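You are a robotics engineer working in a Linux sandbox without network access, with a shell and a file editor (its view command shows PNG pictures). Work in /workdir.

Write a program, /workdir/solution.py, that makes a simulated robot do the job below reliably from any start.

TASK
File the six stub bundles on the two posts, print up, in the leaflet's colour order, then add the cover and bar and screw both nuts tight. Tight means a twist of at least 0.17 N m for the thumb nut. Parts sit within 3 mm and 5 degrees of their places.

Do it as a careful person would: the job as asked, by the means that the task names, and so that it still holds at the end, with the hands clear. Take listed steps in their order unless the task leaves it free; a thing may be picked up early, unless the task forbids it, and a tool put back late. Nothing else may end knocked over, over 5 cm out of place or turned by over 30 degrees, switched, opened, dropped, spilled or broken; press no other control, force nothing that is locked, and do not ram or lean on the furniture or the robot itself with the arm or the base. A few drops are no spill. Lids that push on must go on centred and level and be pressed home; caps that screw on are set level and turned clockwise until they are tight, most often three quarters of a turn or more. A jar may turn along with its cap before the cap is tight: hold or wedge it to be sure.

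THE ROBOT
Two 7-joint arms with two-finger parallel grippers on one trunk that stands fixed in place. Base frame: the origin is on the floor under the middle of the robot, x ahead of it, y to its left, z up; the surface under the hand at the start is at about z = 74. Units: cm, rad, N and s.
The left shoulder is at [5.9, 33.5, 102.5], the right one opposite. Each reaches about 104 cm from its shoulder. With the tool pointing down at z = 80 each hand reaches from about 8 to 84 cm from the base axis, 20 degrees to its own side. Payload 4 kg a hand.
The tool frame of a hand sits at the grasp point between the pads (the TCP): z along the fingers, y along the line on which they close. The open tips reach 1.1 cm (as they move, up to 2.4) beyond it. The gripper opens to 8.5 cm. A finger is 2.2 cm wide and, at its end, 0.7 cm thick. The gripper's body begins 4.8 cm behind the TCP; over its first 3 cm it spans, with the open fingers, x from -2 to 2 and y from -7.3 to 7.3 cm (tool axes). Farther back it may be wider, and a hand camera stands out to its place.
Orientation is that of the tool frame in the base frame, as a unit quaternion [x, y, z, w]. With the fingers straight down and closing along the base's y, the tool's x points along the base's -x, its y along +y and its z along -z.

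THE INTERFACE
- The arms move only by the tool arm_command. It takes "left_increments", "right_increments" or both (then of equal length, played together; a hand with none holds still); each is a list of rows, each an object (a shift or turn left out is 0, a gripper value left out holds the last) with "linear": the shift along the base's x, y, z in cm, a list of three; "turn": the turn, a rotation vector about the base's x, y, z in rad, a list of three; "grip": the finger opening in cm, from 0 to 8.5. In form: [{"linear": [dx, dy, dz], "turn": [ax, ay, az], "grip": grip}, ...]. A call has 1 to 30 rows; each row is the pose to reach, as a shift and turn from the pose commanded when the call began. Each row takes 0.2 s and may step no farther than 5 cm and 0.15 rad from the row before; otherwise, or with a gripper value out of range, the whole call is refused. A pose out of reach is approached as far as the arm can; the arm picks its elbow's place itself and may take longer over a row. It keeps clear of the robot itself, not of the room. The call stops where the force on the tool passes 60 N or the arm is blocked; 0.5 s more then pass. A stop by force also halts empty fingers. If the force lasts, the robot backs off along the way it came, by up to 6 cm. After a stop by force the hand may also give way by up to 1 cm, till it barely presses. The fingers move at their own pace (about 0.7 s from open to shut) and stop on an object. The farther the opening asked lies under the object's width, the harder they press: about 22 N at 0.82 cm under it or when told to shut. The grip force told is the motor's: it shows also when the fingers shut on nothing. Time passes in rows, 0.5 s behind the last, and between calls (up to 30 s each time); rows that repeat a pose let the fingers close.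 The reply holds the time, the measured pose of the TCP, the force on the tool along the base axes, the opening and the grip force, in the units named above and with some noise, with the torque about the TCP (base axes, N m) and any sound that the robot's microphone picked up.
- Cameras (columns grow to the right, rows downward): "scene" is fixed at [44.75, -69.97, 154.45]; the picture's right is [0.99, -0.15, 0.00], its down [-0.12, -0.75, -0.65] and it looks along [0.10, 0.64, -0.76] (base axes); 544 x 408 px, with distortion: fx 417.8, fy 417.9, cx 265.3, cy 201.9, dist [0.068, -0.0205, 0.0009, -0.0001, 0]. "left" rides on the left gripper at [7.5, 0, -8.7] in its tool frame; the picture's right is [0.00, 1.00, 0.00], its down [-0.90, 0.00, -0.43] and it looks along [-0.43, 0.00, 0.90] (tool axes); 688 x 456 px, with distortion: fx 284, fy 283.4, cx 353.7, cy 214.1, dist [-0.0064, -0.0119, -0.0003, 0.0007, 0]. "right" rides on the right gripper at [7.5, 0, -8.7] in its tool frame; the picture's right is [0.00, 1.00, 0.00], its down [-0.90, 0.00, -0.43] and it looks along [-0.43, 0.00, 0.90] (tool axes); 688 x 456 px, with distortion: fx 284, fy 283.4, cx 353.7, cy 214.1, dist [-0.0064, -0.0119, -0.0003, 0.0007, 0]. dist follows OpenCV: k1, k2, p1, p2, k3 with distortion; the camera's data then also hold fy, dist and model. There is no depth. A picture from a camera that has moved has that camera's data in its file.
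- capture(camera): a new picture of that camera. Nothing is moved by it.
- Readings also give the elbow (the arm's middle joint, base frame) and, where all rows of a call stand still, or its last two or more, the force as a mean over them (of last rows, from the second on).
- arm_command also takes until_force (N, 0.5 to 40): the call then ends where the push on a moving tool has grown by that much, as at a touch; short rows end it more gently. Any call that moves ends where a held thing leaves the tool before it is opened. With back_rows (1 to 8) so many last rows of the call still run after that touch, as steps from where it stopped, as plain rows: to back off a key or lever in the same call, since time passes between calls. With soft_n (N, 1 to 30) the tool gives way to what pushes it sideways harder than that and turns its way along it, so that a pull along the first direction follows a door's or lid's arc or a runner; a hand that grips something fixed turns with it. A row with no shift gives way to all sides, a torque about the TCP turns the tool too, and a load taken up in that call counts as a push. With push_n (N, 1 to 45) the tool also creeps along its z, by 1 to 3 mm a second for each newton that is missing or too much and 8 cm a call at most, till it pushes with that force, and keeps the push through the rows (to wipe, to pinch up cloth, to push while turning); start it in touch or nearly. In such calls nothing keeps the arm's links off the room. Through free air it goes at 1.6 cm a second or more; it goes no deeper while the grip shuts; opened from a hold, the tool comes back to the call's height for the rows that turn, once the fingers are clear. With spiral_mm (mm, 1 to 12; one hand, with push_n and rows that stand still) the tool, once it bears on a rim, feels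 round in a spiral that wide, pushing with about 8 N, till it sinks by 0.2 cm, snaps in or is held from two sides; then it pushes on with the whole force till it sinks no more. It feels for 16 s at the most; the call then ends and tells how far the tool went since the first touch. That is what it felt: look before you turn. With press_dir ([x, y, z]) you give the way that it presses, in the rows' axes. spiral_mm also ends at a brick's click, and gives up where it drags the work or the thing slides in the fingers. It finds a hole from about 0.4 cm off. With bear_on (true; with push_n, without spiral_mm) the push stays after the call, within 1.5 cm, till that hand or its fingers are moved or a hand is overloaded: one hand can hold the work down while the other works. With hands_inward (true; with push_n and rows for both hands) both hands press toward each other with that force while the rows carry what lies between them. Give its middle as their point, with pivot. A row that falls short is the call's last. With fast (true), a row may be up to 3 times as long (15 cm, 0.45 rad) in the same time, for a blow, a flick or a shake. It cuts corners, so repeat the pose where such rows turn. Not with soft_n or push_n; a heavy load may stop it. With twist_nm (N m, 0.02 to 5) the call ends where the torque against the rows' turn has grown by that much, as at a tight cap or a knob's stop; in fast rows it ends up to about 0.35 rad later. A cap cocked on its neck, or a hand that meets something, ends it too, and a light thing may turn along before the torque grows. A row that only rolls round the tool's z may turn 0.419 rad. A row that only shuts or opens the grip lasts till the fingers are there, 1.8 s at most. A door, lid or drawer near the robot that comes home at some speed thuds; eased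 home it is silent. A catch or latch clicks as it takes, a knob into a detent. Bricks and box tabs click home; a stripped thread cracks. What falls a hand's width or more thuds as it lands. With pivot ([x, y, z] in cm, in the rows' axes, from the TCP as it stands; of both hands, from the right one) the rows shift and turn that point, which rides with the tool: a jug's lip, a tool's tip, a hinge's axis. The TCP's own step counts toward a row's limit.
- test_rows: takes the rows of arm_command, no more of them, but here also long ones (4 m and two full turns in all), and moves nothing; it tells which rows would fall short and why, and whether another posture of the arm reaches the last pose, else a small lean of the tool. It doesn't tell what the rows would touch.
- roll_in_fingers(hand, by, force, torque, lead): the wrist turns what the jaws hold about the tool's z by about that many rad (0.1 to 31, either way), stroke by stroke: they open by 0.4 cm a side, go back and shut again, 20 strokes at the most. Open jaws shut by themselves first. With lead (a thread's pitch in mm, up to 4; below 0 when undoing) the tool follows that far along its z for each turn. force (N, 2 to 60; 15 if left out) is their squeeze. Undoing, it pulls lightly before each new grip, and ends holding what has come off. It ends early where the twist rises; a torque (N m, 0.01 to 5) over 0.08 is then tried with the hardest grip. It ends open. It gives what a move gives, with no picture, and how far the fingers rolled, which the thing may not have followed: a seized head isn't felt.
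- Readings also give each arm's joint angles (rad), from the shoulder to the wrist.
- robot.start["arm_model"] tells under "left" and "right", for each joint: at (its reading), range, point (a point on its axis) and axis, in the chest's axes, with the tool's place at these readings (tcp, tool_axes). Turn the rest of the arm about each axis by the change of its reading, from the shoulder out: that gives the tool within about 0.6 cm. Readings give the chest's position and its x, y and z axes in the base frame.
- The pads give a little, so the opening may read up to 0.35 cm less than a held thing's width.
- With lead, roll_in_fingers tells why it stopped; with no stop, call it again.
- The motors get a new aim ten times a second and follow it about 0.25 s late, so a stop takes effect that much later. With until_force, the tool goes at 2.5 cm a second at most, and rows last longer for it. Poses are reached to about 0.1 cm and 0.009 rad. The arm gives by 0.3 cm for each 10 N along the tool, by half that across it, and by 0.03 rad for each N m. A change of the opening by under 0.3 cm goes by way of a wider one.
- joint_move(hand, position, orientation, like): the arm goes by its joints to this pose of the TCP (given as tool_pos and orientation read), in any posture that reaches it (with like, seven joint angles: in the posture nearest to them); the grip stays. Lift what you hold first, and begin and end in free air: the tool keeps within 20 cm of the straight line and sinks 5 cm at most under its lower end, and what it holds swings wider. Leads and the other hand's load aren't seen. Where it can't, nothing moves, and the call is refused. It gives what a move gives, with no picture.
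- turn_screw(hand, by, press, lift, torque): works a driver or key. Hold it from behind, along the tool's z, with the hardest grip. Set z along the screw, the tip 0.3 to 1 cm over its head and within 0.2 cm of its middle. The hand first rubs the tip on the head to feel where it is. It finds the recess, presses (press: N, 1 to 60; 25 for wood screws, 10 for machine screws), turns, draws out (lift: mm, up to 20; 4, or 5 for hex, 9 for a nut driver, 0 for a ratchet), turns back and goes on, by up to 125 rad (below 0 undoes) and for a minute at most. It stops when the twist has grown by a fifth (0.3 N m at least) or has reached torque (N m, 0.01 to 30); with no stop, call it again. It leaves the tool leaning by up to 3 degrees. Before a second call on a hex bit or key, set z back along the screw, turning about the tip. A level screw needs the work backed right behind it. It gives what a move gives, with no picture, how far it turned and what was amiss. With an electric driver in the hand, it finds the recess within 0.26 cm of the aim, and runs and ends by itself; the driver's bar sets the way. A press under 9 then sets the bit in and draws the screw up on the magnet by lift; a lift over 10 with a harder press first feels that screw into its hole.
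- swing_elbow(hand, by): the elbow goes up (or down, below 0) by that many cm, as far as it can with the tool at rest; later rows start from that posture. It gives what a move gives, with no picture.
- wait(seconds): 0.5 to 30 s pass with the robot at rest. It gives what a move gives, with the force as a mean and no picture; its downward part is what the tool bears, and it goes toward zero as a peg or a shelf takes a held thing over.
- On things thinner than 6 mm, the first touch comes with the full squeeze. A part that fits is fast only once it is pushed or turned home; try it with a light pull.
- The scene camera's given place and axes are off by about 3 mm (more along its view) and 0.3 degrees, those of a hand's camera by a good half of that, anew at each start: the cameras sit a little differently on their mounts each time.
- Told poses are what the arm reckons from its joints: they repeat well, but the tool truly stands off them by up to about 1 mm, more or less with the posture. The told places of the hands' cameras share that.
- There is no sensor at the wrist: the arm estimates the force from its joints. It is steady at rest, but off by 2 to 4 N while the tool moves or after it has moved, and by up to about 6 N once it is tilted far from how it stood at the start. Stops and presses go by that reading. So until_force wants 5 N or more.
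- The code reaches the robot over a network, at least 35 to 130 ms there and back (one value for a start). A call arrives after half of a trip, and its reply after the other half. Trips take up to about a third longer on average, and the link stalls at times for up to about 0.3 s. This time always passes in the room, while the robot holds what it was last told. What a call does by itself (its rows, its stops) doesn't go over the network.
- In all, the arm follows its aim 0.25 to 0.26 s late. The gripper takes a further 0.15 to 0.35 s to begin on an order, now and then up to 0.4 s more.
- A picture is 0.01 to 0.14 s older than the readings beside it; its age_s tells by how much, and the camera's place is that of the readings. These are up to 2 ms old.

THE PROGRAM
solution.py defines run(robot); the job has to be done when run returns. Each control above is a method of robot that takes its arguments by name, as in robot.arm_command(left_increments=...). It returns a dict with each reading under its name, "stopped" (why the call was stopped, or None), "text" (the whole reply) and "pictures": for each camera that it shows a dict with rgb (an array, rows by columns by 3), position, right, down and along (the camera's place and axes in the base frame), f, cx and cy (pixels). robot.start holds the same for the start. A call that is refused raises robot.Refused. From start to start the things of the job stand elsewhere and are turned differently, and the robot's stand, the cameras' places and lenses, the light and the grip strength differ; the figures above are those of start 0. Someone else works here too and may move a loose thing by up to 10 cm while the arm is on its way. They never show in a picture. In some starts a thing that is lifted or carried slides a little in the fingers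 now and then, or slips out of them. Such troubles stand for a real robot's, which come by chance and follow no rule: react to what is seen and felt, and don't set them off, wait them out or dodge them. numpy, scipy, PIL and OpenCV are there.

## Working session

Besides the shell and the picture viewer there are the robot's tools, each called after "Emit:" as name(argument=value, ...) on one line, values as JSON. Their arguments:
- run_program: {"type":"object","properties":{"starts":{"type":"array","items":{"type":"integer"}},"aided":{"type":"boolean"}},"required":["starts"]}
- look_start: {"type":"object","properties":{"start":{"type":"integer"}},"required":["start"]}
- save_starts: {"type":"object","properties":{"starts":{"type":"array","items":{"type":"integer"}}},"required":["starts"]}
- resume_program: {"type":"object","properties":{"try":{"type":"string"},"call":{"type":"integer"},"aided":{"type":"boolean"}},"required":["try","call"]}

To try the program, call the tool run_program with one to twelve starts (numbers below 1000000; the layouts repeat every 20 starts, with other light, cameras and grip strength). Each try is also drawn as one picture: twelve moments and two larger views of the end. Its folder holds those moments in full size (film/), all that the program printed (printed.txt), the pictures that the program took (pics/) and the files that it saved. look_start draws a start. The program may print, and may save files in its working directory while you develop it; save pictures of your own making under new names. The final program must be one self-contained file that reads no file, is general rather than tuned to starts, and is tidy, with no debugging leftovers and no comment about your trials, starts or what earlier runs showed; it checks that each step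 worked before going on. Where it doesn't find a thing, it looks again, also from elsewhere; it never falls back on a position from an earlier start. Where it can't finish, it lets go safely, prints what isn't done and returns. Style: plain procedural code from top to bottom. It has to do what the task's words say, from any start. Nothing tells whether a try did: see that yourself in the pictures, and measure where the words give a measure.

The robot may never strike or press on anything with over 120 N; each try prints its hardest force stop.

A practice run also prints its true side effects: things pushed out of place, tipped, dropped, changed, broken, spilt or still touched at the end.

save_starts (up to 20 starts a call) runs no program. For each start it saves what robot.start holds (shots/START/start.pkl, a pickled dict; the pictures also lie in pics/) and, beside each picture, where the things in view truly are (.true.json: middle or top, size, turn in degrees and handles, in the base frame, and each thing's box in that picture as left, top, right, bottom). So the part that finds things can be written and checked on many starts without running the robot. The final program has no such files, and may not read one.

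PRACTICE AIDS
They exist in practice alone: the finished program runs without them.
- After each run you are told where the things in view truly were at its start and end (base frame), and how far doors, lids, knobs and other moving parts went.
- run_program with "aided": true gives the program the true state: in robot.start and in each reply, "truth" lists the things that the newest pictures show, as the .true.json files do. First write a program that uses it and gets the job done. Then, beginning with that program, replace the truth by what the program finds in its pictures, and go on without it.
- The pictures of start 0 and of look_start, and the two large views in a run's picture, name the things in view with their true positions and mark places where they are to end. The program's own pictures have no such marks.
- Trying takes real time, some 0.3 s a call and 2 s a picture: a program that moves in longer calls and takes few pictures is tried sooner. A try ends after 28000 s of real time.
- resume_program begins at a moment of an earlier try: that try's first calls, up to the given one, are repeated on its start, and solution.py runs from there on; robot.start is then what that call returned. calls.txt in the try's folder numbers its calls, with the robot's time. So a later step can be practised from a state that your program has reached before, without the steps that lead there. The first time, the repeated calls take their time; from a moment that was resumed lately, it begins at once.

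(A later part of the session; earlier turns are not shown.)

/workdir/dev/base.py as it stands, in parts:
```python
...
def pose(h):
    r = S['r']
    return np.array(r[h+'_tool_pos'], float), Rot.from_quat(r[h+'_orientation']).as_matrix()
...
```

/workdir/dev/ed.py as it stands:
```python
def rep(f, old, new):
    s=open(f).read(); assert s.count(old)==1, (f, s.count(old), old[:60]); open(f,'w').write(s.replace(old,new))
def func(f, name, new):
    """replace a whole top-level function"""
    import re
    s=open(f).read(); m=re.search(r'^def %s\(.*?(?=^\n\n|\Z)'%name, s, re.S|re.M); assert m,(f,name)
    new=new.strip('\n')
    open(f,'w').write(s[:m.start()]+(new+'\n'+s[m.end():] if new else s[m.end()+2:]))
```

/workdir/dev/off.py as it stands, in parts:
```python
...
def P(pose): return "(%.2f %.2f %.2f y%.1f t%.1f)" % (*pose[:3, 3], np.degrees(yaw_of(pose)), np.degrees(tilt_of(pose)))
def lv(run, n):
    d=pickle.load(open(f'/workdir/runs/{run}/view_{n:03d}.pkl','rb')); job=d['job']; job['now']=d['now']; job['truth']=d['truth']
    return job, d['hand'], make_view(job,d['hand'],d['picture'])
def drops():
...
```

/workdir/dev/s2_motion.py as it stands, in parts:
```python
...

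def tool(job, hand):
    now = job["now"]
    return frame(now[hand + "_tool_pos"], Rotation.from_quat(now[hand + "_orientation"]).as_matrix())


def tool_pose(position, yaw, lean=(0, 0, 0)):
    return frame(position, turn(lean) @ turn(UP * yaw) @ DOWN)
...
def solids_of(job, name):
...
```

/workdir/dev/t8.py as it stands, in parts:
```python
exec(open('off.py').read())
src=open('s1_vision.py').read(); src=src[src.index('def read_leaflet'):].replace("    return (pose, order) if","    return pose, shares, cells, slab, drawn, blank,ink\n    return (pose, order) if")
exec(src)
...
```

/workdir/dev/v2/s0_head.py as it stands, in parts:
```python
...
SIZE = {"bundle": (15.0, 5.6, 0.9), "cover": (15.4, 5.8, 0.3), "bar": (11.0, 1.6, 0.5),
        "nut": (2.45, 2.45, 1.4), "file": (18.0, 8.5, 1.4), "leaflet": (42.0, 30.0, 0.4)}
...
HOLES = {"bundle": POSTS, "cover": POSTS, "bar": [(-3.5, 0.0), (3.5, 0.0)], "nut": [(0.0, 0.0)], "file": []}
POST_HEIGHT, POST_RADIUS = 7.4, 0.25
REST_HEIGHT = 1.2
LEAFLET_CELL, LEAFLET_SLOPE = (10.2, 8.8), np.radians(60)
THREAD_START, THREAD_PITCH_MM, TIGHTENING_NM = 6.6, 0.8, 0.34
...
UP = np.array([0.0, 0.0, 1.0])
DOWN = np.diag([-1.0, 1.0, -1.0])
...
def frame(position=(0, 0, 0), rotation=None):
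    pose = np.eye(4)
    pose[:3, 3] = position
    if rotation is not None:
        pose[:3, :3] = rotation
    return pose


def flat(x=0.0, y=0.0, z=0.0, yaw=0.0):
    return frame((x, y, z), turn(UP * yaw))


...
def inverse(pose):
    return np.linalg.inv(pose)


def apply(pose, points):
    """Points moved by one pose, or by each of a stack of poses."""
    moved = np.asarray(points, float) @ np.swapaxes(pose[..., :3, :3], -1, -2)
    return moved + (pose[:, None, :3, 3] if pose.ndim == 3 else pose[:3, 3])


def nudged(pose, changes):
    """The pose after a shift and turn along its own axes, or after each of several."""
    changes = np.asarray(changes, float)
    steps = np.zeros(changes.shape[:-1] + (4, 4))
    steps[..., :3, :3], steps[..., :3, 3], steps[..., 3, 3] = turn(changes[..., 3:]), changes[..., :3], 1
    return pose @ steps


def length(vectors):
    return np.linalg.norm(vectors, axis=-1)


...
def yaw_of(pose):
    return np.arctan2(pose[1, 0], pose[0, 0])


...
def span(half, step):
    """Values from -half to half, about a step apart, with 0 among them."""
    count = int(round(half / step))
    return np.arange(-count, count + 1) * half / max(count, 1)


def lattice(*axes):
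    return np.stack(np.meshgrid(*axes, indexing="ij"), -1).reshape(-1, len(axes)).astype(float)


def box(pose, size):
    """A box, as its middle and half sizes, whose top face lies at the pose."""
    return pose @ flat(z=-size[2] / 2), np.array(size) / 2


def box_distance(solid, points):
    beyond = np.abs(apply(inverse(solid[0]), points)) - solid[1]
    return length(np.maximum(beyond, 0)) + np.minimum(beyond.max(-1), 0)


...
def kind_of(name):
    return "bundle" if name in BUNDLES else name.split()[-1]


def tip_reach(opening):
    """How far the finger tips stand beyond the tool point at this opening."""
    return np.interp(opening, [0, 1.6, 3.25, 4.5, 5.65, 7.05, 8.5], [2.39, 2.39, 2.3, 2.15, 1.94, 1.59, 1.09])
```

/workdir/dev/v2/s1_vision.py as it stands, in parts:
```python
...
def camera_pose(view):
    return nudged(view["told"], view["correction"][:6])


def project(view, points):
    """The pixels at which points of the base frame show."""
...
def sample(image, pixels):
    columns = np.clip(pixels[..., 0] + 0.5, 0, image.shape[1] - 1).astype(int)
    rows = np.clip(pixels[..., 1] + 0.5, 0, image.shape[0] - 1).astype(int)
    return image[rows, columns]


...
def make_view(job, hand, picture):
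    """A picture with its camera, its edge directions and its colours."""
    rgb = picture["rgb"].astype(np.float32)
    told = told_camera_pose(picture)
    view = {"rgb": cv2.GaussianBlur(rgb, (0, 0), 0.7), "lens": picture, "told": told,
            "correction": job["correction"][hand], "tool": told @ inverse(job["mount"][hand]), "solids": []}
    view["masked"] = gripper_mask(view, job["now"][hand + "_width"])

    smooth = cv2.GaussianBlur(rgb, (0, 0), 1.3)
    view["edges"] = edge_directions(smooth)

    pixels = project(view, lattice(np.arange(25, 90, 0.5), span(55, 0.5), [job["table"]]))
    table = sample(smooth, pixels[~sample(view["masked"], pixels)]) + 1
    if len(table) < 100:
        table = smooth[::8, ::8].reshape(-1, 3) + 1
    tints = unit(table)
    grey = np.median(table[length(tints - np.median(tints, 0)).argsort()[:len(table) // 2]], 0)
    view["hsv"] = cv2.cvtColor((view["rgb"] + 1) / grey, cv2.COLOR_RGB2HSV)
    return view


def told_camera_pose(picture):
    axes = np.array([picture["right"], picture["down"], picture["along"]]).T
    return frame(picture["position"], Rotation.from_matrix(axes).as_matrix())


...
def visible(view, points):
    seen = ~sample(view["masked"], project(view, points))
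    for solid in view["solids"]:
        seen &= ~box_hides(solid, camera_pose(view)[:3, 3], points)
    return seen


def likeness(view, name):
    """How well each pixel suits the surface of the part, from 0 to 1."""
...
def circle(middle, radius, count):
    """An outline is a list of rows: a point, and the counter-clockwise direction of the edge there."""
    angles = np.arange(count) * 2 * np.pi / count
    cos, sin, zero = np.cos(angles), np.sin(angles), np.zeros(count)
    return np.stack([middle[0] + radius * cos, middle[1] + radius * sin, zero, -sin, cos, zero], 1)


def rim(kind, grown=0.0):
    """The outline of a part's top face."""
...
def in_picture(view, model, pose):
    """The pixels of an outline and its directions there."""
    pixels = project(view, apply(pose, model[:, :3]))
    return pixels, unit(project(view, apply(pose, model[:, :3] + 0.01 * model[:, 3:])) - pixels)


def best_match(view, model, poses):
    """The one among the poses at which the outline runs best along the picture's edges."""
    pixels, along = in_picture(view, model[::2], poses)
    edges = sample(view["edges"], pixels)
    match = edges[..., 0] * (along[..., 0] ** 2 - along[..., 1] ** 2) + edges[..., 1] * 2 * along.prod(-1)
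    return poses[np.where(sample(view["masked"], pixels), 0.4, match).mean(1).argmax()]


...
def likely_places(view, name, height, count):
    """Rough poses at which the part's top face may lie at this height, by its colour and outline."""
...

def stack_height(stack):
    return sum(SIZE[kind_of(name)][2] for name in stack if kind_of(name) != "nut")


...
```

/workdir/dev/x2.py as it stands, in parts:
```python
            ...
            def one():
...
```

View /workdir/tmp/a.png

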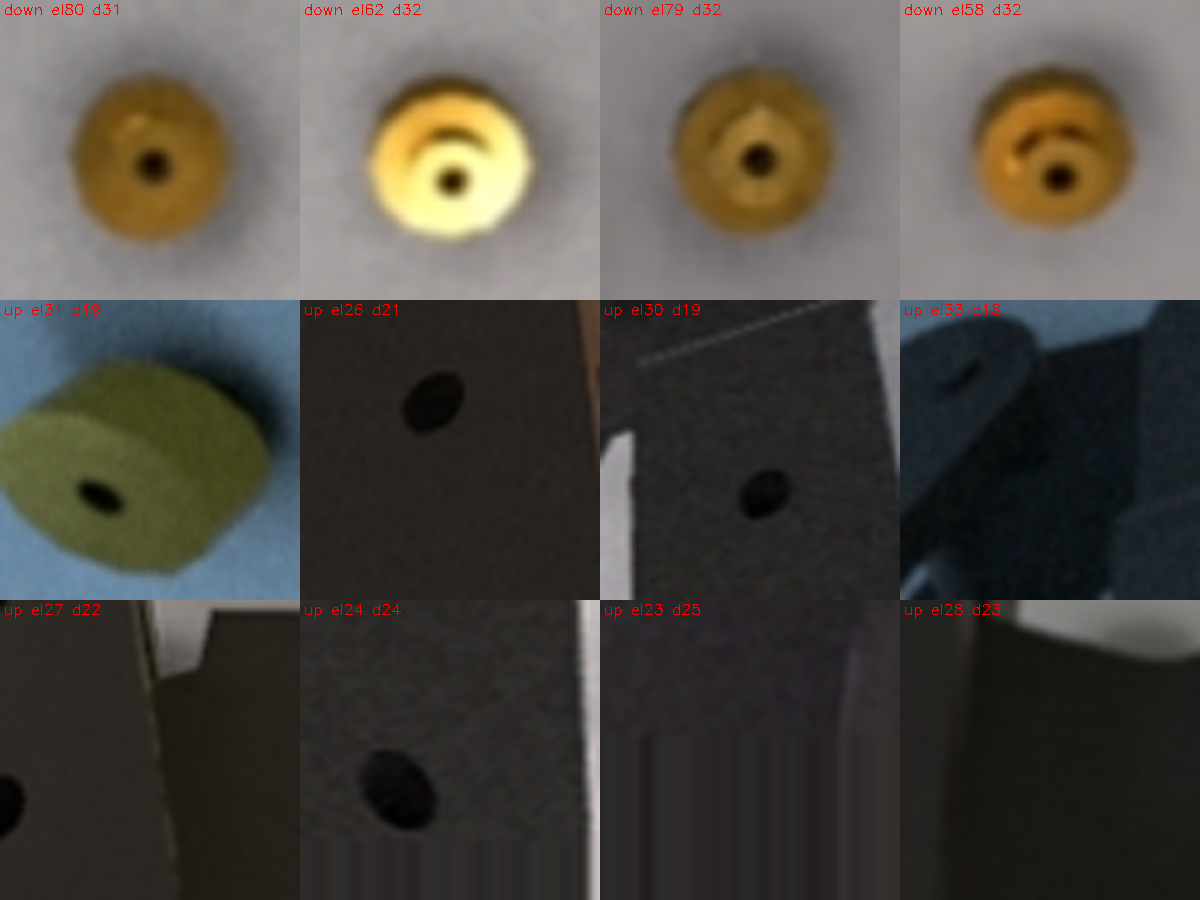

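```bash
cd /workdir/dev; python - <<'E'
from ed import *
f='s1_vision.py'
rep('s0_head.py','REST_HEIGHT = 1.2\n','NUT_COLLAR_HEIGHT, NUT_COLLAR_RADIUS = 0.4, 0.6\nREST_HEIGHT = 1.2\n')
rep('s0_head.py','''def tip_reach(''','''def tool(job, hand):
    now = job["now"]
    return frame(now[hand + "_tool_pos"], Rotation.from_quat(now[hand + "_orientation"]).as_matrix())


def tip_reach(''')
func('s2_motion.py','tool','')
rep(f,'''    told = told_camera_pose(picture)
    view = {"rgb": cv2.GaussianBlur(rgb, (0, 0), 0.7), "lens": picture, "told": told,
            "correction": job["correction"][hand], "tool": told @ inverse(job["mount"][hand]), "solids": []}
''','''    view = {"rgb": cv2.GaussianBlur(rgb, (0, 0), 0.7), "lens": picture, "tool": tool(job, hand),
            "mount": job["mount"][hand], "correction": job["correction"][hand], "solids": []}
''')
rep(f,'nudged(view["told"], view','nudged(view["tool"] @ view["mount"], view')
func(f,'best_match','''
def edge_match(view, model, poses):
    """For each pose and each point of the outline, how well an edge of the picture runs along it there."""
    pixels, along = in_picture(view, model, poses)
    edges = sample(view["edges"], pixels)
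    match = edges[..., 0] * (along[..., 0] ** 2 - along[..., 1] ** 2) + edges[..., 1] * 2 * along.prod(-1)
    return np.where(sample(view["masked"], pixels), 0.4, match)


def best_match(view, model, poses):
    return poses[edge_match(view, model[::2], poses).mean(1).argmax()]
''')
rep(f,'''def stack_height(stack):''','''# ---------------------------------------------------------------- parts that lie askew

def corners_of(kind):
    a, b, thickness = SIZE[kind]
    if kind == "nut":
        depths = NUT_COLLAR_HEIGHT / 2, thickness - NUT_COLLAR_HEIGHT / 2
        return np.vstack([circle((0, 0), a / 2, 12)[:, :3] - UP * depth for depth in depths])
    return lattice([-a / 2, a / 2], [-b / 2, b / 2], [0, -thickness])


def other_face(kind, pose):
    return pose @ frame(-UP * SIZE[kind][2], DOWN)


def tumbled(kind, eye, middle, yaws):
    """Poses of many tilts and heights, all of which have their middle on the line from the eye to this one."""
    random = np.random.default_rng(0)
    angles = np.c_[yaws, random.normal(0, 0.35, len(yaws)), random.normal(0, 0.9, len(yaws))]
    poses = np.repeat(np.eye(4)[None], len(yaws), 0)
    poses[:, :3, :3] = Rotation.from_euler("ZYX", angles).as_matrix()
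    poses[:, :3, 3] = middle + (eye - middle) / (eye - middle)[2] * 9 * random.random((len(yaws), 1)) ** 2
    return poses @ flat(z=SIZE[kind][2] / 2)


def search(kind, misfit, poses, table):
    """Starting from these poses, the one with the least misfit, for the face that is uppermost; and its misfit."""
    random, a, b = np.random.default_rng(0), *SIZE[kind][:2]
    spread = np.array([0.6, 0.4, 0.5, 0.8 / b, 1.0 / a, 0.8 / a])
    for scale in 0.85 ** np.arange(20):
        sunk = np.maximum(0, table - 0.2 - apply(poses, corners_of(kind))[..., 2].min(1))
        misfits = misfit(poses) + sunk
        best = poses[misfits.argsort()[:20]]
        steps = random.normal(size=(400, 6)) * (random.random((400, 6)) < 0.6) * spread * scale
        poses = np.vstack([best, nudged(np.repeat(best, 20, 0), steps)])
    return max(best[0], other_face(kind, best[0]), key=lambda pose: pose[2, 2]), misfits.min()


def patches(view, name):
    """The borders of the picture's patches of the part's colour."""
    mask = (likeness(view, name) * ~view["masked"]).astype(np.uint8)
    mask = cv2.morphologyEx(cv2.medianBlur(mask, 3), cv2.MORPH_CLOSE, np.ones((7, 7), np.uint8))
    borders = cv2.findContours(mask, cv2.RETR_EXTERNAL, cv2.CHAIN_APPROX_NONE)[0]
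    return [border[:, 0] for border in borders if cv2.contourArea(border) > 25 * SIZE[kind_of(name)][0]]


def coloured_fits(views, name, table):
    """Poses at which the part's silhouette fills patches of its colour in all the views, each with its misfit."""
    kind, ways = kind_of(name), circle((0, 0), 1, 24)[:, :2].T
    ground = lattice(np.arange(15, 102, 0.5), span(65, 0.5), [table + 0.3])
    views = [(view, patches(view, name)) for view in views]
    ground_pixels = project(views[0][0], ground)
    for patch in sorted(views[0][1], key=len)[::-1][:8]:
        off = length(ground_pixels - patch.mean(0))
        middle = ground[off.argmin()]
        if off.min() > 10:
            continue
        seen = [(view, min(found, key=lambda other: length(other.mean(0) - project(view, middle + UP))))
                for view, found in views if found]

        def misfit(poses):
            corners, total = apply(poses, corners_of(kind)), 0
            for view, border in seen:
                beyond = project(view, corners) @ ways - (border @ ways).max(0)
                errors = np.maximum(-beyond.max(1), (beyond * visible(view, corners)[..., None]).max(1).clip(0))
                total += np.log1p((errors / 2.5) ** 2).mean(1)
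            return total / len(seen)

        yield search(kind, misfit, tumbled(kind, camera_pose(views[0][0])[:3, 3], middle, span(np.pi / 2, 0.002)), table)


def bar_fits(views, table):
    """Poses at which the edges of the bar run along edges in all the views, each with its misfit."""
    top = rim("bar")[::2]
    model = np.vstack([top, top - [0, 0, SIZE["bar"][2], 0, 0, 0]])
    faces = np.repeat([UP, -UP], len(top), 0), np.cross(model[:, 3:], UP)
    core = lattice(span(5.0, 1.0), [0], [-SIZE["bar"][2] / 2])

    def misfit(poses):
        total = 0
        for view in views:
            toward_eye = apply(inverse(poses), camera_pose(view)[None, :3, 3]) - model[:, :3]
            shown = ((toward_eye * faces[0]).sum(-1) > 0) | ((toward_eye * faces[1]).sum(-1) > 0)
            points = apply(poses, core)
            grey = sample(view["hsv"], project(view, points))[..., 1] < 0.27
            total += np.average(edge_match(view, model, poses), 1, shown) * (grey & visible(view, points)).mean(1)
        return 2 * (1 - total / len(views))

    for height in (table + 0.5, table + 4.0, table + 7.5):
        for guess in likely_places(views[0], "bar", height, 3):
            eye, yaws = camera_pose(views[0])[:3, 3], yaw_of(guess) + span(0.05, 0.0001)
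            middle = eye + (guess[:3, 3] - eye) * (eye[2] - table - 0.2) / (eye[2] - height)
            yield search("bar", misfit, tumbled("bar", eye, middle, yaws), table)


# ---------------------------------------------------------------- the file and the leaflet

def stack_height(stack):''')
E
cat > t9.py <<'E'
exec(open('off.py').read())
import re
for run,n,name,tr in drops():
    if sys.argv[1:] and kind_of(name) not in sys.argv[1:]: continue
    vs=[]
    for k in (4,2):
        job,h,v=lv(run,n+k); v['solids']=solids_of(job,'leaflet')+solids_of(job,'file'); vs.append(v)
    vs=vs[::-1]
    t=time.time(); kind=kind_of(name)
    fits=sorted(bar_fits(vs,74.0) if name=='bar' else coloured_fits(vs,name,74.0),key=lambda f:f[1])
    print(run,name,tr[tr.index('['):],'%.1fs'%(time.time()-t),'|',' '.join('%s %.2f'%(P(p@flat(z=-SIZE[kind][2]/2)),m) for p,m in fits[:3]))
E
python t9.py bundle cover > ../tmp/a.txt 2>&1 & python t9.py bar nut; wait; cat ../tmp/a.txt
```

```text
009_start0 bar [56.8, 4.3, 74.8] -93.0 90 [74.0, 75.6] 10.7s | (55.52 -3.51 74.91 y-167.0 t67.8) 0.47 (57.28 4.64 77.78 y-95.7 t83.7) 0.49 (57.24 4.11 75.90 y86.6 t85.9) 0.49
009_start0 first nut [58.9, 5.1, 74.7] -148.0 0 [74.0, 75.4] 2.5s | (59.18 5.18 76.70 y112.9 t9.9) 0.93 (56.17 -9.44 75.05 y-143.1 t83.1) 2.53 (47.38 0.91 85.34 y44.1 t44.2) 3.59
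009_start16 bar [57.0, -6.1, 74.2] -24.0 180 [74.0, 74.5] 11.4s | (56.89 -5.95 74.10 y155.8 t0.2) 0.49 (56.92 -5.98 74.36 y155.7 t11.7) 0.50 (56.90 -5.98 74.46 y155.7 t4.1) 0.50
009_start16 first nut [59.9, -22.0, 74.7] -163.0 0 [74.0, 75.4] 1.3s | (59.93 -22.03 75.01 y65.8 t4.0) 0.01 (45.44 -13.50 77.00 y-88.4 t29.0) 2.81
009_start7 bar [59.0, 7.4, 74.5] -174.0 165 [74.0, 74.9] 11.5s | (58.92 7.33 74.58 y5.8 t32.2) 0.24 (58.93 7.32 74.63 y5.8 t35.3) 0.24 (58.92 7.35 74.58 y6.0 t34.3) 0.24
009_start7 first nut [45.9, -19.6, 74.7] 38.0 180 [74.0, 75.4] 3.3s | (45.79 -19.70 74.44 y57.1 t6.5) 0.08 (69.83 10.94 80.71 y-64.0 t70.2) 1.84 (66.34 8.70 84.66 y8.3 t47.9) 1.97
009_start13 bar [71.4, 10.3, 75.5] -110.0 13 [74.0, 77.0] 10.9s | (71.22 10.32 75.61 y70.3 t17.5) 0.06 (71.22 10.33 75.63 y70.5 t17.0) 0.06 (71.22 10.33 75.62 y70.4 t17.2) 0.06
009_start13 first nut [62.6, -17.4, 74.7] -85.0 0 [74.0, 75.4] 4.4s | (62.50 -17.47 75.27 y10.7 t13.8) 0.03 (86.98 -7.44 80.31 y-50.1 t22.6) 0.58 (84.96 1.07 76.98 y126.3 t74.4) 1.23
009_start19 bar [60.9, 3.8, 76.4] -89.0 23 [74.0, 78.9] 11.1s | (58.68 -4.67 80.54 y-84.4 t85.6) 0.26 (60.98 3.63 76.57 y90.9 t24.6) 0.28 (84.98 -5.87 75.67 y89.4 t33.9) 0.62
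009_start19 second nut [64.6, -21.5, 74.7] -53.0 180 [74.0, 75.4] 3.8s | (64.49 -21.44 74.58 y-107.0 t2.6) 0.02 (63.23 6.10 75.27 y33.3 t48.0) 0.42 (58.76 -1.45 75.80 y-92.1 t85.1) 2.11
009_start0 green [44.7, -5.2, 74.4] -160.0 180 [74.0, 74.9] 0.3s | (44.61 -4.92 74.53 y21.0 t1.8) 0.03
009_start0 pink [57.3, -6.2, 75.4] 8.0 10 [74.0, 76.9] 0.3s | (57.35 -6.03 75.47 y8.4 t12.7) 0.03
009_start0 purple [44.4, 9.6, 75.2] 19.0 16 [74.0, 76.4] 0.3s | (44.31 9.55 75.08 y19.1 t15.3) 0.04
009_start0 cover [64.2, 17.9, 74.1] -118.0 0 [74.0, 74.3] 0.4s | (64.02 17.85 74.12 y62.4 t1.3) 0.21
009_start16 green [40.9, -11.0, 76.9] 172.0 18 [74.0, 79.7] 0.3s | (41.06 -11.04 75.86 y-6.6 t13.0) 0.02
009_start16 pink [60.1, -34.2, 75.6] -152.0 8 [74.0, 77.2] 0.3s | (60.04 -34.29 75.76 y27.7 t8.2) 0.06
009_start16 purple [53.7, -17.8, 75.3] -125.0 17 [74.0, 76.5] 0.3s | (53.71 -17.87 75.21 y55.4 t19.0) 0.03
009_start16 cover [60.1, 3.9, 74.1] -93.0 0 [74.0, 74.3] 0.3s | (59.98 4.16 74.19 y87.1 t1.8) 0.34
009_start7 green [69.5, -7.7, 75.3] 79.0 10 [74.0, 76.6] 0.3s | (69.55 -7.86 75.34 y78.6 t11.1) 0.05
009_start7 pink [62.2, -18.1, 75.7] -5.0 10 [74.0, 77.4] 0.3s | (62.30 -18.22 75.82 y-5.0 t10.3) 0.04
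009_start7 purple [54.2, -10.0, 76.8] 9.0 19 [74.0, 79.7] 0.3s | (54.61 -10.25 75.99 y7.5 t12.5) 0.03
009_start7 cover [60.1, 16.1, 74.1] -98.0 0 [74.0, 74.3] 0.3s | (59.95 16.09 74.14 y81.6 t1.4) 0.20
009_start13 green [69.1, -4.5, 75.3] -143.0 8 [74.0, 76.5] 0.3s | (69.08 -4.69 75.32 y37.2 t7.4) 0.04
009_start13 pink [66.0, -26.8, 75.1] -95.0 14 [74.0, 76.2] 0.3s | (65.81 -26.79 75.22 y85.5 t12.7) 0.02
009_start13 cover [62.2, 25.9, 74.1] -83.0 0 [74.0, 74.3] 0.3s | (62.02 26.07 74.08 y-82.7 t1.0) 0.30
009_start19 green [66.9, -7.5, 75.6] 87.0 25 [74.0, 77.2] 0.2s | (66.65 -6.64 77.52 y88.3 t24.8) 0.20
009_start19 cover [47.9, 18.1, 74.1] -92.0 0 [74.0, 74.3] 0.2s | (48.00 18.13 74.04 y88.5 t0.6) 0.15
```

```bash
cd /workdir/dev; python - <<'E'
from ed import *
f='s1_vision.py'
func(f,'tumbled','')
func(f,'search','''
def search(kind, misfit, eye, ground, yaws, supports):
    """The resting pose with the least misfit near the line from the eye to a point of the ground, and that misfit."""
    random, (a, b, thickness) = np.random.default_rng(0), SIZE[kind]
    body = np.vstack([corners_of(kind), lattice(span(a * 0.35, 1.0), [-0.35 * b, 0.35 * b], [0, -thickness])])
    supports = [solid for solid in supports if box_distance(solid, ground) < a / 2 + 6]
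    sight = (eye - ground) / (eye - ground)[2]
    poses = np.repeat(np.eye(4)[None], len(yaws), 0)
    poses[:, :3, :3] = Rotation.from_euler("ZYX", np.c_[yaws, random.normal(0, [0.3, 0.9], (len(yaws), 2))]).as_matrix()
    poses[:, :3, 3] = ground + sight * 9 * random.random((len(yaws), 1)) ** 2
    poses = poses @ flat(z=thickness / 2)
    for scale in 0.9 ** np.arange(28):
        gaps = np.min([box_distance(solid, apply(poses, body)).min(1) for solid in supports], 0)
        misfits = misfit(poses) + 0.5 * np.maximum(0, np.abs(gaps) - 0.15 - scale)
        best = poses[misfits.argsort()[:20]]
        steps = random.normal(size=(300, 7)) * (random.random((300, 7)) < 0.4) * scale
        poses = nudged(np.repeat(best, 15, 0), steps[:, :6] * [0.6, 0.4, 0.4, 0.8 / b, 1.5 / a, 0.8 / a])
        poses[:, :3, 3] += sight * steps[:, 6:]
        poses = np.vstack([best, poses])
    return max(best[0], other_face(kind, best[0]), key=lambda pose: pose[2, 2]), misfits.min()
''')
rep(f,'def coloured_fits(views, name, table):','def coloured_fits(views, name, table, supports):')
rep(f,'yield search(kind, misfit, tumbled(kind, camera_pose(views[0][0])[:3, 3], middle, span(np.pi / 2, 0.002)), table)','yield search(kind, misfit, camera_pose(views[0][0])[:3, 3], middle, span(np.pi / 2, 0.002), supports)')
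func(f,'bar_fits','''
def bar_fits(views, table, supports):
    """Poses at which all the views show the edges and the holes of the bar, each with its misfit."""
    top, thickness = rim("bar")[::2], SIZE["bar"][2]
    model = np.vstack([top, top - [0, 0, thickness, 0, 0, 0]])
    faces = np.repeat([UP, -UP], len(top), 0), np.cross(model[:, 3:], UP)
    spots = np.array([(x + step, y, 0) for step in (0, -0.8, 0.8) for x, y in HOLES["bar"]])

    def misfit(poses):
        total = 0
        for view in views:
            eye = apply(inverse(poses), camera_pose(view)[None, :3, 3])
            shown = np.any([((eye - model[:, :3]) * normals).sum(-1) > 0 for normals in faces], 0)
            points = spots - UP * thickness * (eye[..., 2:] < 0)
            _, saturation, value = sample(view["hsv"], project(view, apply(poses, points))).T
            holes = np.clip(2.5 * (1 - value[:2] / np.minimum(value[2:4], value[4:])), 0, 1).min(0)
            edges = np.average(edge_match(view, model, poses), 1, shown)
            total += (0.6 * edges + 0.4 * holes) * (saturation[2:] < 0.27).mean(0)
        return 1 - total / len(views) + 0.1 * np.abs(poses[:, 2, 1] * poses[:, 2, 2])

    eye, grounds = camera_pose(views[0])[:3, 3], []
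    for height in (table + 0.5, table + 4.0, table + 7.5):
        for guess in likely_places(views[0], "bar", height, 4):
            ground = eye + (guess[:3, 3] - eye) * (eye[2] - table - 0.2) / (eye[2] - height)
            if all(length(ground - other) > 1.0 for other in grounds):
                grounds.append(ground)
                yield search("bar", misfit, eye, ground, yaw_of(guess) + span(0.05, 0.0001), supports)
''')
rep('t9.py',"bar_fits(vs,74.0) if name=='bar' else coloured_fits(vs,name,74.0)","bar_fits(vs,74.0,sup) if name=='bar' else coloured_fits(vs,name,74.0,sup)")
rep('t9.py',"t=time.time();","sup=[box(flat(60,0,74),(200,200,10))]+solids_of(job,'file')+solids_of(job,'rest'); t=time.time();")
E
python t9.py bundle cover > ../tmp/a.txt 2>&1 & python t9.py bar nut; wait; cat ../tmp/a.txt
```

```text
009_start0 bar [56.8, 4.3, 74.8] -93.0 90 [74.0, 75.6] 9.7s | (57.28 4.69 77.50 y-95.3 t84.6) 0.50 (55.79 -3.20 75.29 y-172.0 t68.2) 0.52 (57.03 4.51 74.46 y87.6 t1.7) 0.54
009_start0 first nut [58.9, 5.1, 74.7] -148.0 0 [74.0, 75.4] 3.3s | (58.89 5.27 75.54 y-26.2 t41.8) 1.00 (56.17 -9.45 75.04 y33.2 t83.0) 2.53 (74.81 15.76 75.13 y-76.5 t11.6) 3.87
009_start16 bar [57.0, -6.1, 74.2] -24.0 180 [74.0, 74.5] 10.8s | (56.90 -5.92 74.06 y155.9 t0.1) 0.15 (56.67 1.72 77.36 y82.1 t85.1) 0.43 (85.65 6.25 74.84 y87.0 t43.9) 0.57
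009_start16 first nut [59.9, -22.0, 74.7] -163.0 0 [74.0, 75.4] 1.5s | (59.93 -22.03 75.02 y-74.2 t47.5) 0.02 (43.70 -13.19 75.67 y-19.0 t32.9) 2.77
009_start7 bar [59.0, 7.4, 74.5] -174.0 165 [74.0, 74.9] 10.7s | (58.94 7.33 74.42 y5.8 t3.7) 0.08 (58.92 7.27 74.49 y4.6 t4.6) 0.08 (58.93 7.28 74.47 y5.4 t3.7) 0.08
009_start7 first nut [45.9, -19.6, 74.7] 38.0 180 [74.0, 75.4] 3.9s | (45.80 -19.71 74.50 y-62.9 t0.3) 0.08 (72.89 20.25 76.07 y22.5 t38.4) 2.05 (69.65 18.66 75.87 y-22.2 t69.9) 2.35
009_start13 bar [71.4, 10.3, 75.5] -110.0 13 [74.0, 77.0] 11.2s | (71.26 10.24 75.77 y70.3 t13.8) 0.02 (71.29 10.26 75.79 y70.1 t13.8) 0.02 (71.29 10.27 75.76 y70.2 t13.5) 0.02
009_start13 first nut [62.6, -17.4, 74.7] -85.0 0 [74.0, 75.4] 6.4s | (62.50 -17.47 75.20 y-3.4 t15.4) 0.03 (91.54 -5.58 75.53 y-68.5 t71.2) 1.04 (85.91 1.92 75.58 y-68.3 t70.4) 1.35
009_start19 bar [60.9, 3.8, 76.4] -89.0 23 [74.0, 78.9] 10.9s | (57.14 -6.23 75.44 y88.6 t84.1) 0.52 (60.04 19.78 74.41 y-4.0 t2.9) 0.61 (59.82 19.67 74.55 y175.9 t2.7) 0.62
009_start19 second nut [64.6, -21.5, 74.7] -53.0 180 [74.0, 75.4] 5.3s | (64.49 -21.44 74.57 y11.7 t5.0) 0.02 (63.19 6.21 75.14 y58.4 t12.1) 0.43 (58.42 -1.05 75.00 y84.4 t88.8) 2.22
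009_start0 green [44.7, -5.2, 74.4] -160.0 180 [74.0, 74.9] 0.6s | (44.61 -4.92 74.54 y21.0 t1.9) 0.03
009_start0 pink [57.3, -6.2, 75.4] 8.0 10 [74.0, 76.9] 0.5s | (57.35 -6.02 75.46 y8.4 t12.6) 0.03
009_start0 purple [44.4, 9.6, 75.2] 19.0 16 [74.0, 76.4] 0.7s | (44.31 9.55 75.09 y19.0 t15.1) 0.05
009_start0 cover [64.2, 17.9, 74.1] -118.0 0 [74.0, 74.3] 0.6s | (64.02 17.88 74.13 y62.4 t1.4) 0.20
009_start16 green [40.9, -11.0, 76.9] 172.0 18 [74.0, 79.7] 0.7s | (41.19 -11.12 74.63 y-6.9 t9.2) 0.20
009_start16 pink [60.1, -34.2, 75.6] -152.0 8 [74.0, 77.2] 0.3s | (60.03 -34.29 75.77 y27.7 t8.1) 0.06
009_start16 purple [53.7, -17.8, 75.3] -125.0 17 [74.0, 76.5] 0.6s | (53.71 -17.86 75.21 y55.4 t18.9) 0.03
009_start16 cover [60.1, 3.9, 74.1] -93.0 0 [74.0, 74.3] 0.5s | (59.99 4.16 74.00 y86.9 t1.6) 0.32
009_start7 green [69.5, -7.7, 75.3] 79.0 10 [74.0, 76.6] 0.6s | (69.55 -7.86 75.33 y78.6 t11.1) 0.05
009_start7 pink [62.2, -18.1, 75.7] -5.0 10 [74.0, 77.4] 0.6s | (62.29 -18.23 75.82 y-5.0 t10.1) 0.04
009_start7 purple [54.2, -10.0, 76.8] 9.0 19 [74.0, 79.7] 0.7s | (54.92 -10.09 74.68 y8.9 t0.1) 0.09
009_start7 cover [60.1, 16.1, 74.1] -98.0 0 [74.0, 74.3] 0.7s | (59.94 16.10 74.13 y81.6 t1.5) 0.20
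009_start13 green [69.1, -4.5, 75.3] -143.0 8 [74.0, 76.5] 0.7s | (69.08 -4.68 75.27 y37.2 t8.0) 0.04
009_start13 pink [66.0, -26.8, 75.1] -95.0 14 [74.0, 76.2] 0.4s | (65.81 -26.80 75.24 y85.6 t13.5) 0.02
009_start13 cover [62.2, 25.9, 74.1] -83.0 0 [74.0, 74.3] 0.6s | (62.01 26.08 74.05 y-82.5 t1.4) 0.29
009_start19 green [66.9, -7.5, 75.6] 87.0 25 [74.0, 77.2] 0.6s | (66.81 -7.36 75.62 y87.7 t27.2) 0.04
009_start19 cover [47.9, 18.1, 74.1] -92.0 0 [74.0, 74.3] 0.4s | (48.00 18.13 74.02 y88.4 t0.6) 0.15
```

```bash
cd /workdir/dev; python - <<'E'
from ed import *
f='s1_vision.py'
func(f,'search','''
def height_over(supports, points):
    """For each set of points, its least height over the boxes that stand beneath it."""
    heights = []
    for middle, half in supports:
        local = apply(inverse(middle), points)
        heights.append(np.where((np.abs(local[..., :2]) < half[:2] - 0.4).all(-1), local[..., 2] - half[2], 99))
    return np.min(heights, (0, -1))


def search(kind, misfit, eye, ground, yaws, supports):
    """The resting pose with the least misfit near the line from the eye to a point of the ground, and that misfit."""
    random, count, (a, b, thickness) = np.random.default_rng(0), len(yaws), SIZE[kind]
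    body = np.vstack([corners_of(kind), lattice(span(a * 0.35, 1.3), [-0.35 * b, 0.35 * b], [-thickness])])
    supports = [solid for solid in supports if box_distance(solid, ground) < a / 2 + 6]
    sight = (eye - ground) / (eye - ground)[2]
    pitches = random.uniform(-0.9, 0.9, count) * random.choice([0, 0.5, 1], count)
    rolls = random.choice([0, 0, np.pi / 2], count) + random.normal(0, 0.07 * b, count)
    poses = np.repeat(frame(ground)[None], count, 0)
    poses[:, :3, :3] = Rotation.from_euler("ZYX", np.c_[yaws, pitches, rolls]).as_matrix()
    poses[:, :3, 3] += poses[:, :3, 0] * random.normal(0, a / 10, (count, 1)) + poses[:, :3, 2] * thickness / 2
    poses[:, :3, 3] -= sight * height_over(supports, apply(poses, body))[:, None]
    for scale in 0.9 ** np.arange(28):
        gaps = height_over(supports, apply(poses, body))
        misfits = misfit(poses) + 0.5 * np.clip(-gaps - 0.2, 0, None) + 0.05 * np.clip(gaps - 0.2, 0, 2)
        best = poses[misfits.argsort()[:20]]
        steps = random.normal(size=(300, 7)) * (random.random((300, 7)) < 0.4) * scale
        poses = nudged(np.repeat(best, 15, 0), steps[:, :6] * [0.6, 0.4, 0.4, 0.8 / b, 1.5 / a, 0.8 / a])
        poses[:, :3, 3] += sight * steps[:, 6:]
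        poses = np.vstack([best, poses])
    return max(best[0], other_face(kind, best[0]), key=lambda pose: pose[2, 2]), misfits.min()
''')
rep(f,'''                beyond = project(view, corners) @ ways - (border @ ways).max(0)
                errors = np.maximum(-beyond.max(1), (beyond * visible(view, corners)[..., None]).max(1).clip(0))
''','''                errors = (project(view, corners) @ ways).max(1) - (border @ ways).max(0)
''')
rep('t9.py',"solids_of(job,'file')+solids_of(job,'rest')","solids_of(job,'file')+solids_of(job,'rest')+(solids_of(job,'second nut') if name=='pink' else [])")
E
python t9.py bundle cover > ../tmp/a.txt 2>&1 & python t9.py bar nut; wait; cat ../tmp/a.txt
```

```text
009_start0 bar [56.8, 4.3, 74.8] -93.0 90 [74.0, 75.6] 9.6s | (56.80 4.65 77.27 y-95.8 t87.6) 0.50 (56.71 -4.53 74.98 y8.0 t6.1) 0.50 (57.02 4.49 74.35 y86.2 t7.5) 0.51
009_start0 first nut [58.9, 5.1, 74.7] -148.0 0 [74.0, 75.4] 0.8s | (59.07 5.22 76.22 y-103.4 t45.8) 0.98 (56.28 -9.25 75.42 y33.2 t83.2) 3.79 (74.67 15.58 75.60 y84.4 t60.0) 3.86
009_start16 bar [57.0, -6.1, 74.2] -24.0 180 [74.0, 74.5] 10.8s | (56.90 -5.93 74.09 y156.0 t0.2) 0.15 (56.90 -5.92 74.06 y156.0 t0.8) 0.15 (56.71 1.63 77.01 y82.7 t85.0) 0.43
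009_start16 first nut [59.9, -22.0, 74.7] -163.0 0 [74.0, 75.4] 0.4s | (59.92 -22.04 74.98 y-7.2 t8.8) 0.01 (47.87 -13.82 79.08 y-28.3 t42.0) 3.04
009_start7 bar [59.0, 7.4, 74.5] -174.0 165 [74.0, 74.9] 9.9s | (58.94 7.35 74.37 y6.1 t3.0) 0.08 (58.92 7.27 74.50 y4.9 t4.5) 0.08 (58.93 7.31 74.43 y5.9 t3.0) 0.08
009_start7 first nut [45.9, -19.6, 74.7] 38.0 180 [74.0, 75.4] 1.0s | (45.81 -19.72 74.56 y-92.8 t3.0) 0.08 (69.69 10.64 80.81 y54.8 t37.1) 2.00 (72.96 20.43 75.98 y-49.7 t71.7) 2.05
009_start13 bar [71.4, 10.3, 75.5] -110.0 13 [74.0, 77.0] 10.8s | (71.23 10.31 75.66 y69.9 t13.7) 0.02 (71.26 10.25 75.75 y70.3 t13.9) 0.02 (71.27 10.26 75.75 y70.4 t13.9) 0.02
009_start13 first nut [62.6, -17.4, 74.7] -85.0 0 [74.0, 75.4] 1.4s | (62.50 -17.47 75.28 y81.4 t37.2) 0.03 (87.74 -6.55 79.30 y15.7 t78.3) 1.17 (81.72 -0.98 80.83 y98.8 t58.4) 1.45
009_start19 bar [60.9, 3.8, 76.4] -89.0 23 [74.0, 78.9] 9.0s | (60.96 3.67 76.49 y90.7 t24.4) 0.08 (57.75 -4.08 78.88 y-84.3 t84.7) 0.47 (60.03 19.80 74.40 y-4.0 t2.8) 0.61
009_start19 second nut [64.6, -21.5, 74.7] -53.0 180 [74.0, 75.4] 0.9s | (64.49 -21.44 74.57 y-17.5 t3.1) 0.02 (63.24 6.07 75.32 y34.0 t47.4) 0.42 (58.18 -1.82 76.43 y-64.5 t85.5) 3.02
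009_start0 green [44.7, -5.2, 74.4] -160.0 180 [74.0, 74.9] 0.2s | (44.60 -4.95 74.52 y21.0 t1.9) 0.04
009_start0 pink [57.3, -6.2, 75.4] 8.0 10 [74.0, 76.9] 0.2s | (57.34 -6.03 75.46 y8.4 t12.4) 0.03
009_start0 purple [44.4, 9.6, 75.2] 19.0 16 [74.0, 76.4] 0.2s | (44.28 9.60 75.21 y19.1 t17.3) 0.05
009_start0 cover [64.2, 17.9, 74.1] -118.0 0 [74.0, 74.3] 0.2s | (64.03 17.86 74.10 y62.5 t1.1) 0.21
009_start16 green [40.9, -11.0, 76.9] 172.0 18 [74.0, 79.7] 0.2s | (40.66 -11.03 76.89 y-6.7 t19.4) 0.10
009_start16 pink [60.1, -34.2, 75.6] -152.0 8 [74.0, 77.2] 0.1s | (60.04 -34.28 75.76 y27.7 t8.2) 0.06
009_start16 purple [53.7, -17.8, 75.3] -125.0 17 [74.0, 76.5] 0.2s | (53.70 -17.87 75.20 y55.4 t18.8) 0.03
009_start16 cover [60.1, 3.9, 74.1] -93.0 0 [74.0, 74.3] 0.3s | (59.99 4.16 73.99 y86.9 t1.6) 0.32
009_start7 green [69.5, -7.7, 75.3] 79.0 10 [74.0, 76.6] 0.2s | (69.56 -7.86 75.32 y78.6 t11.4) 0.05
009_start7 pink [62.2, -18.1, 75.7] -5.0 10 [74.0, 77.4] 0.2s | (62.30 -18.22 75.82 y-5.0 t10.6) 0.04
009_start7 purple [54.2, -10.0, 76.8] 9.0 19 [74.0, 79.7] 0.3s | (54.17 -10.19 76.92 y8.5 t21.1) 0.12
009_start7 cover [60.1, 16.1, 74.1] -98.0 0 [74.0, 74.3] 0.1s | (59.94 16.10 74.13 y81.7 t1.4) 0.20
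009_start13 green [69.1, -4.5, 75.3] -143.0 8 [74.0, 76.5] 0.1s | (69.02 -4.67 75.07 y37.5 t8.5) 0.07
009_start13 pink [66.0, -26.8, 75.1] -95.0 14 [74.0, 76.2] 0.1s | (65.85 -26.72 74.70 y85.1 t3.4) 0.29
009_start13 cover [62.2, 25.9, 74.1] -83.0 0 [74.0, 74.3] 0.1s | (62.00 26.08 74.06 y-82.6 t1.5) 0.30
009_start19 green [66.9, -7.5, 75.6] 87.0 25 [74.0, 77.2] 0.1s | (66.82 -7.36 75.60 y87.7 t26.9) 0.06
009_start19 cover [47.9, 18.1, 74.1] -92.0 0 [74.0, 74.3] 0.1s | (48.00 18.14 74.01 y88.5 t0.5) 0.15
```

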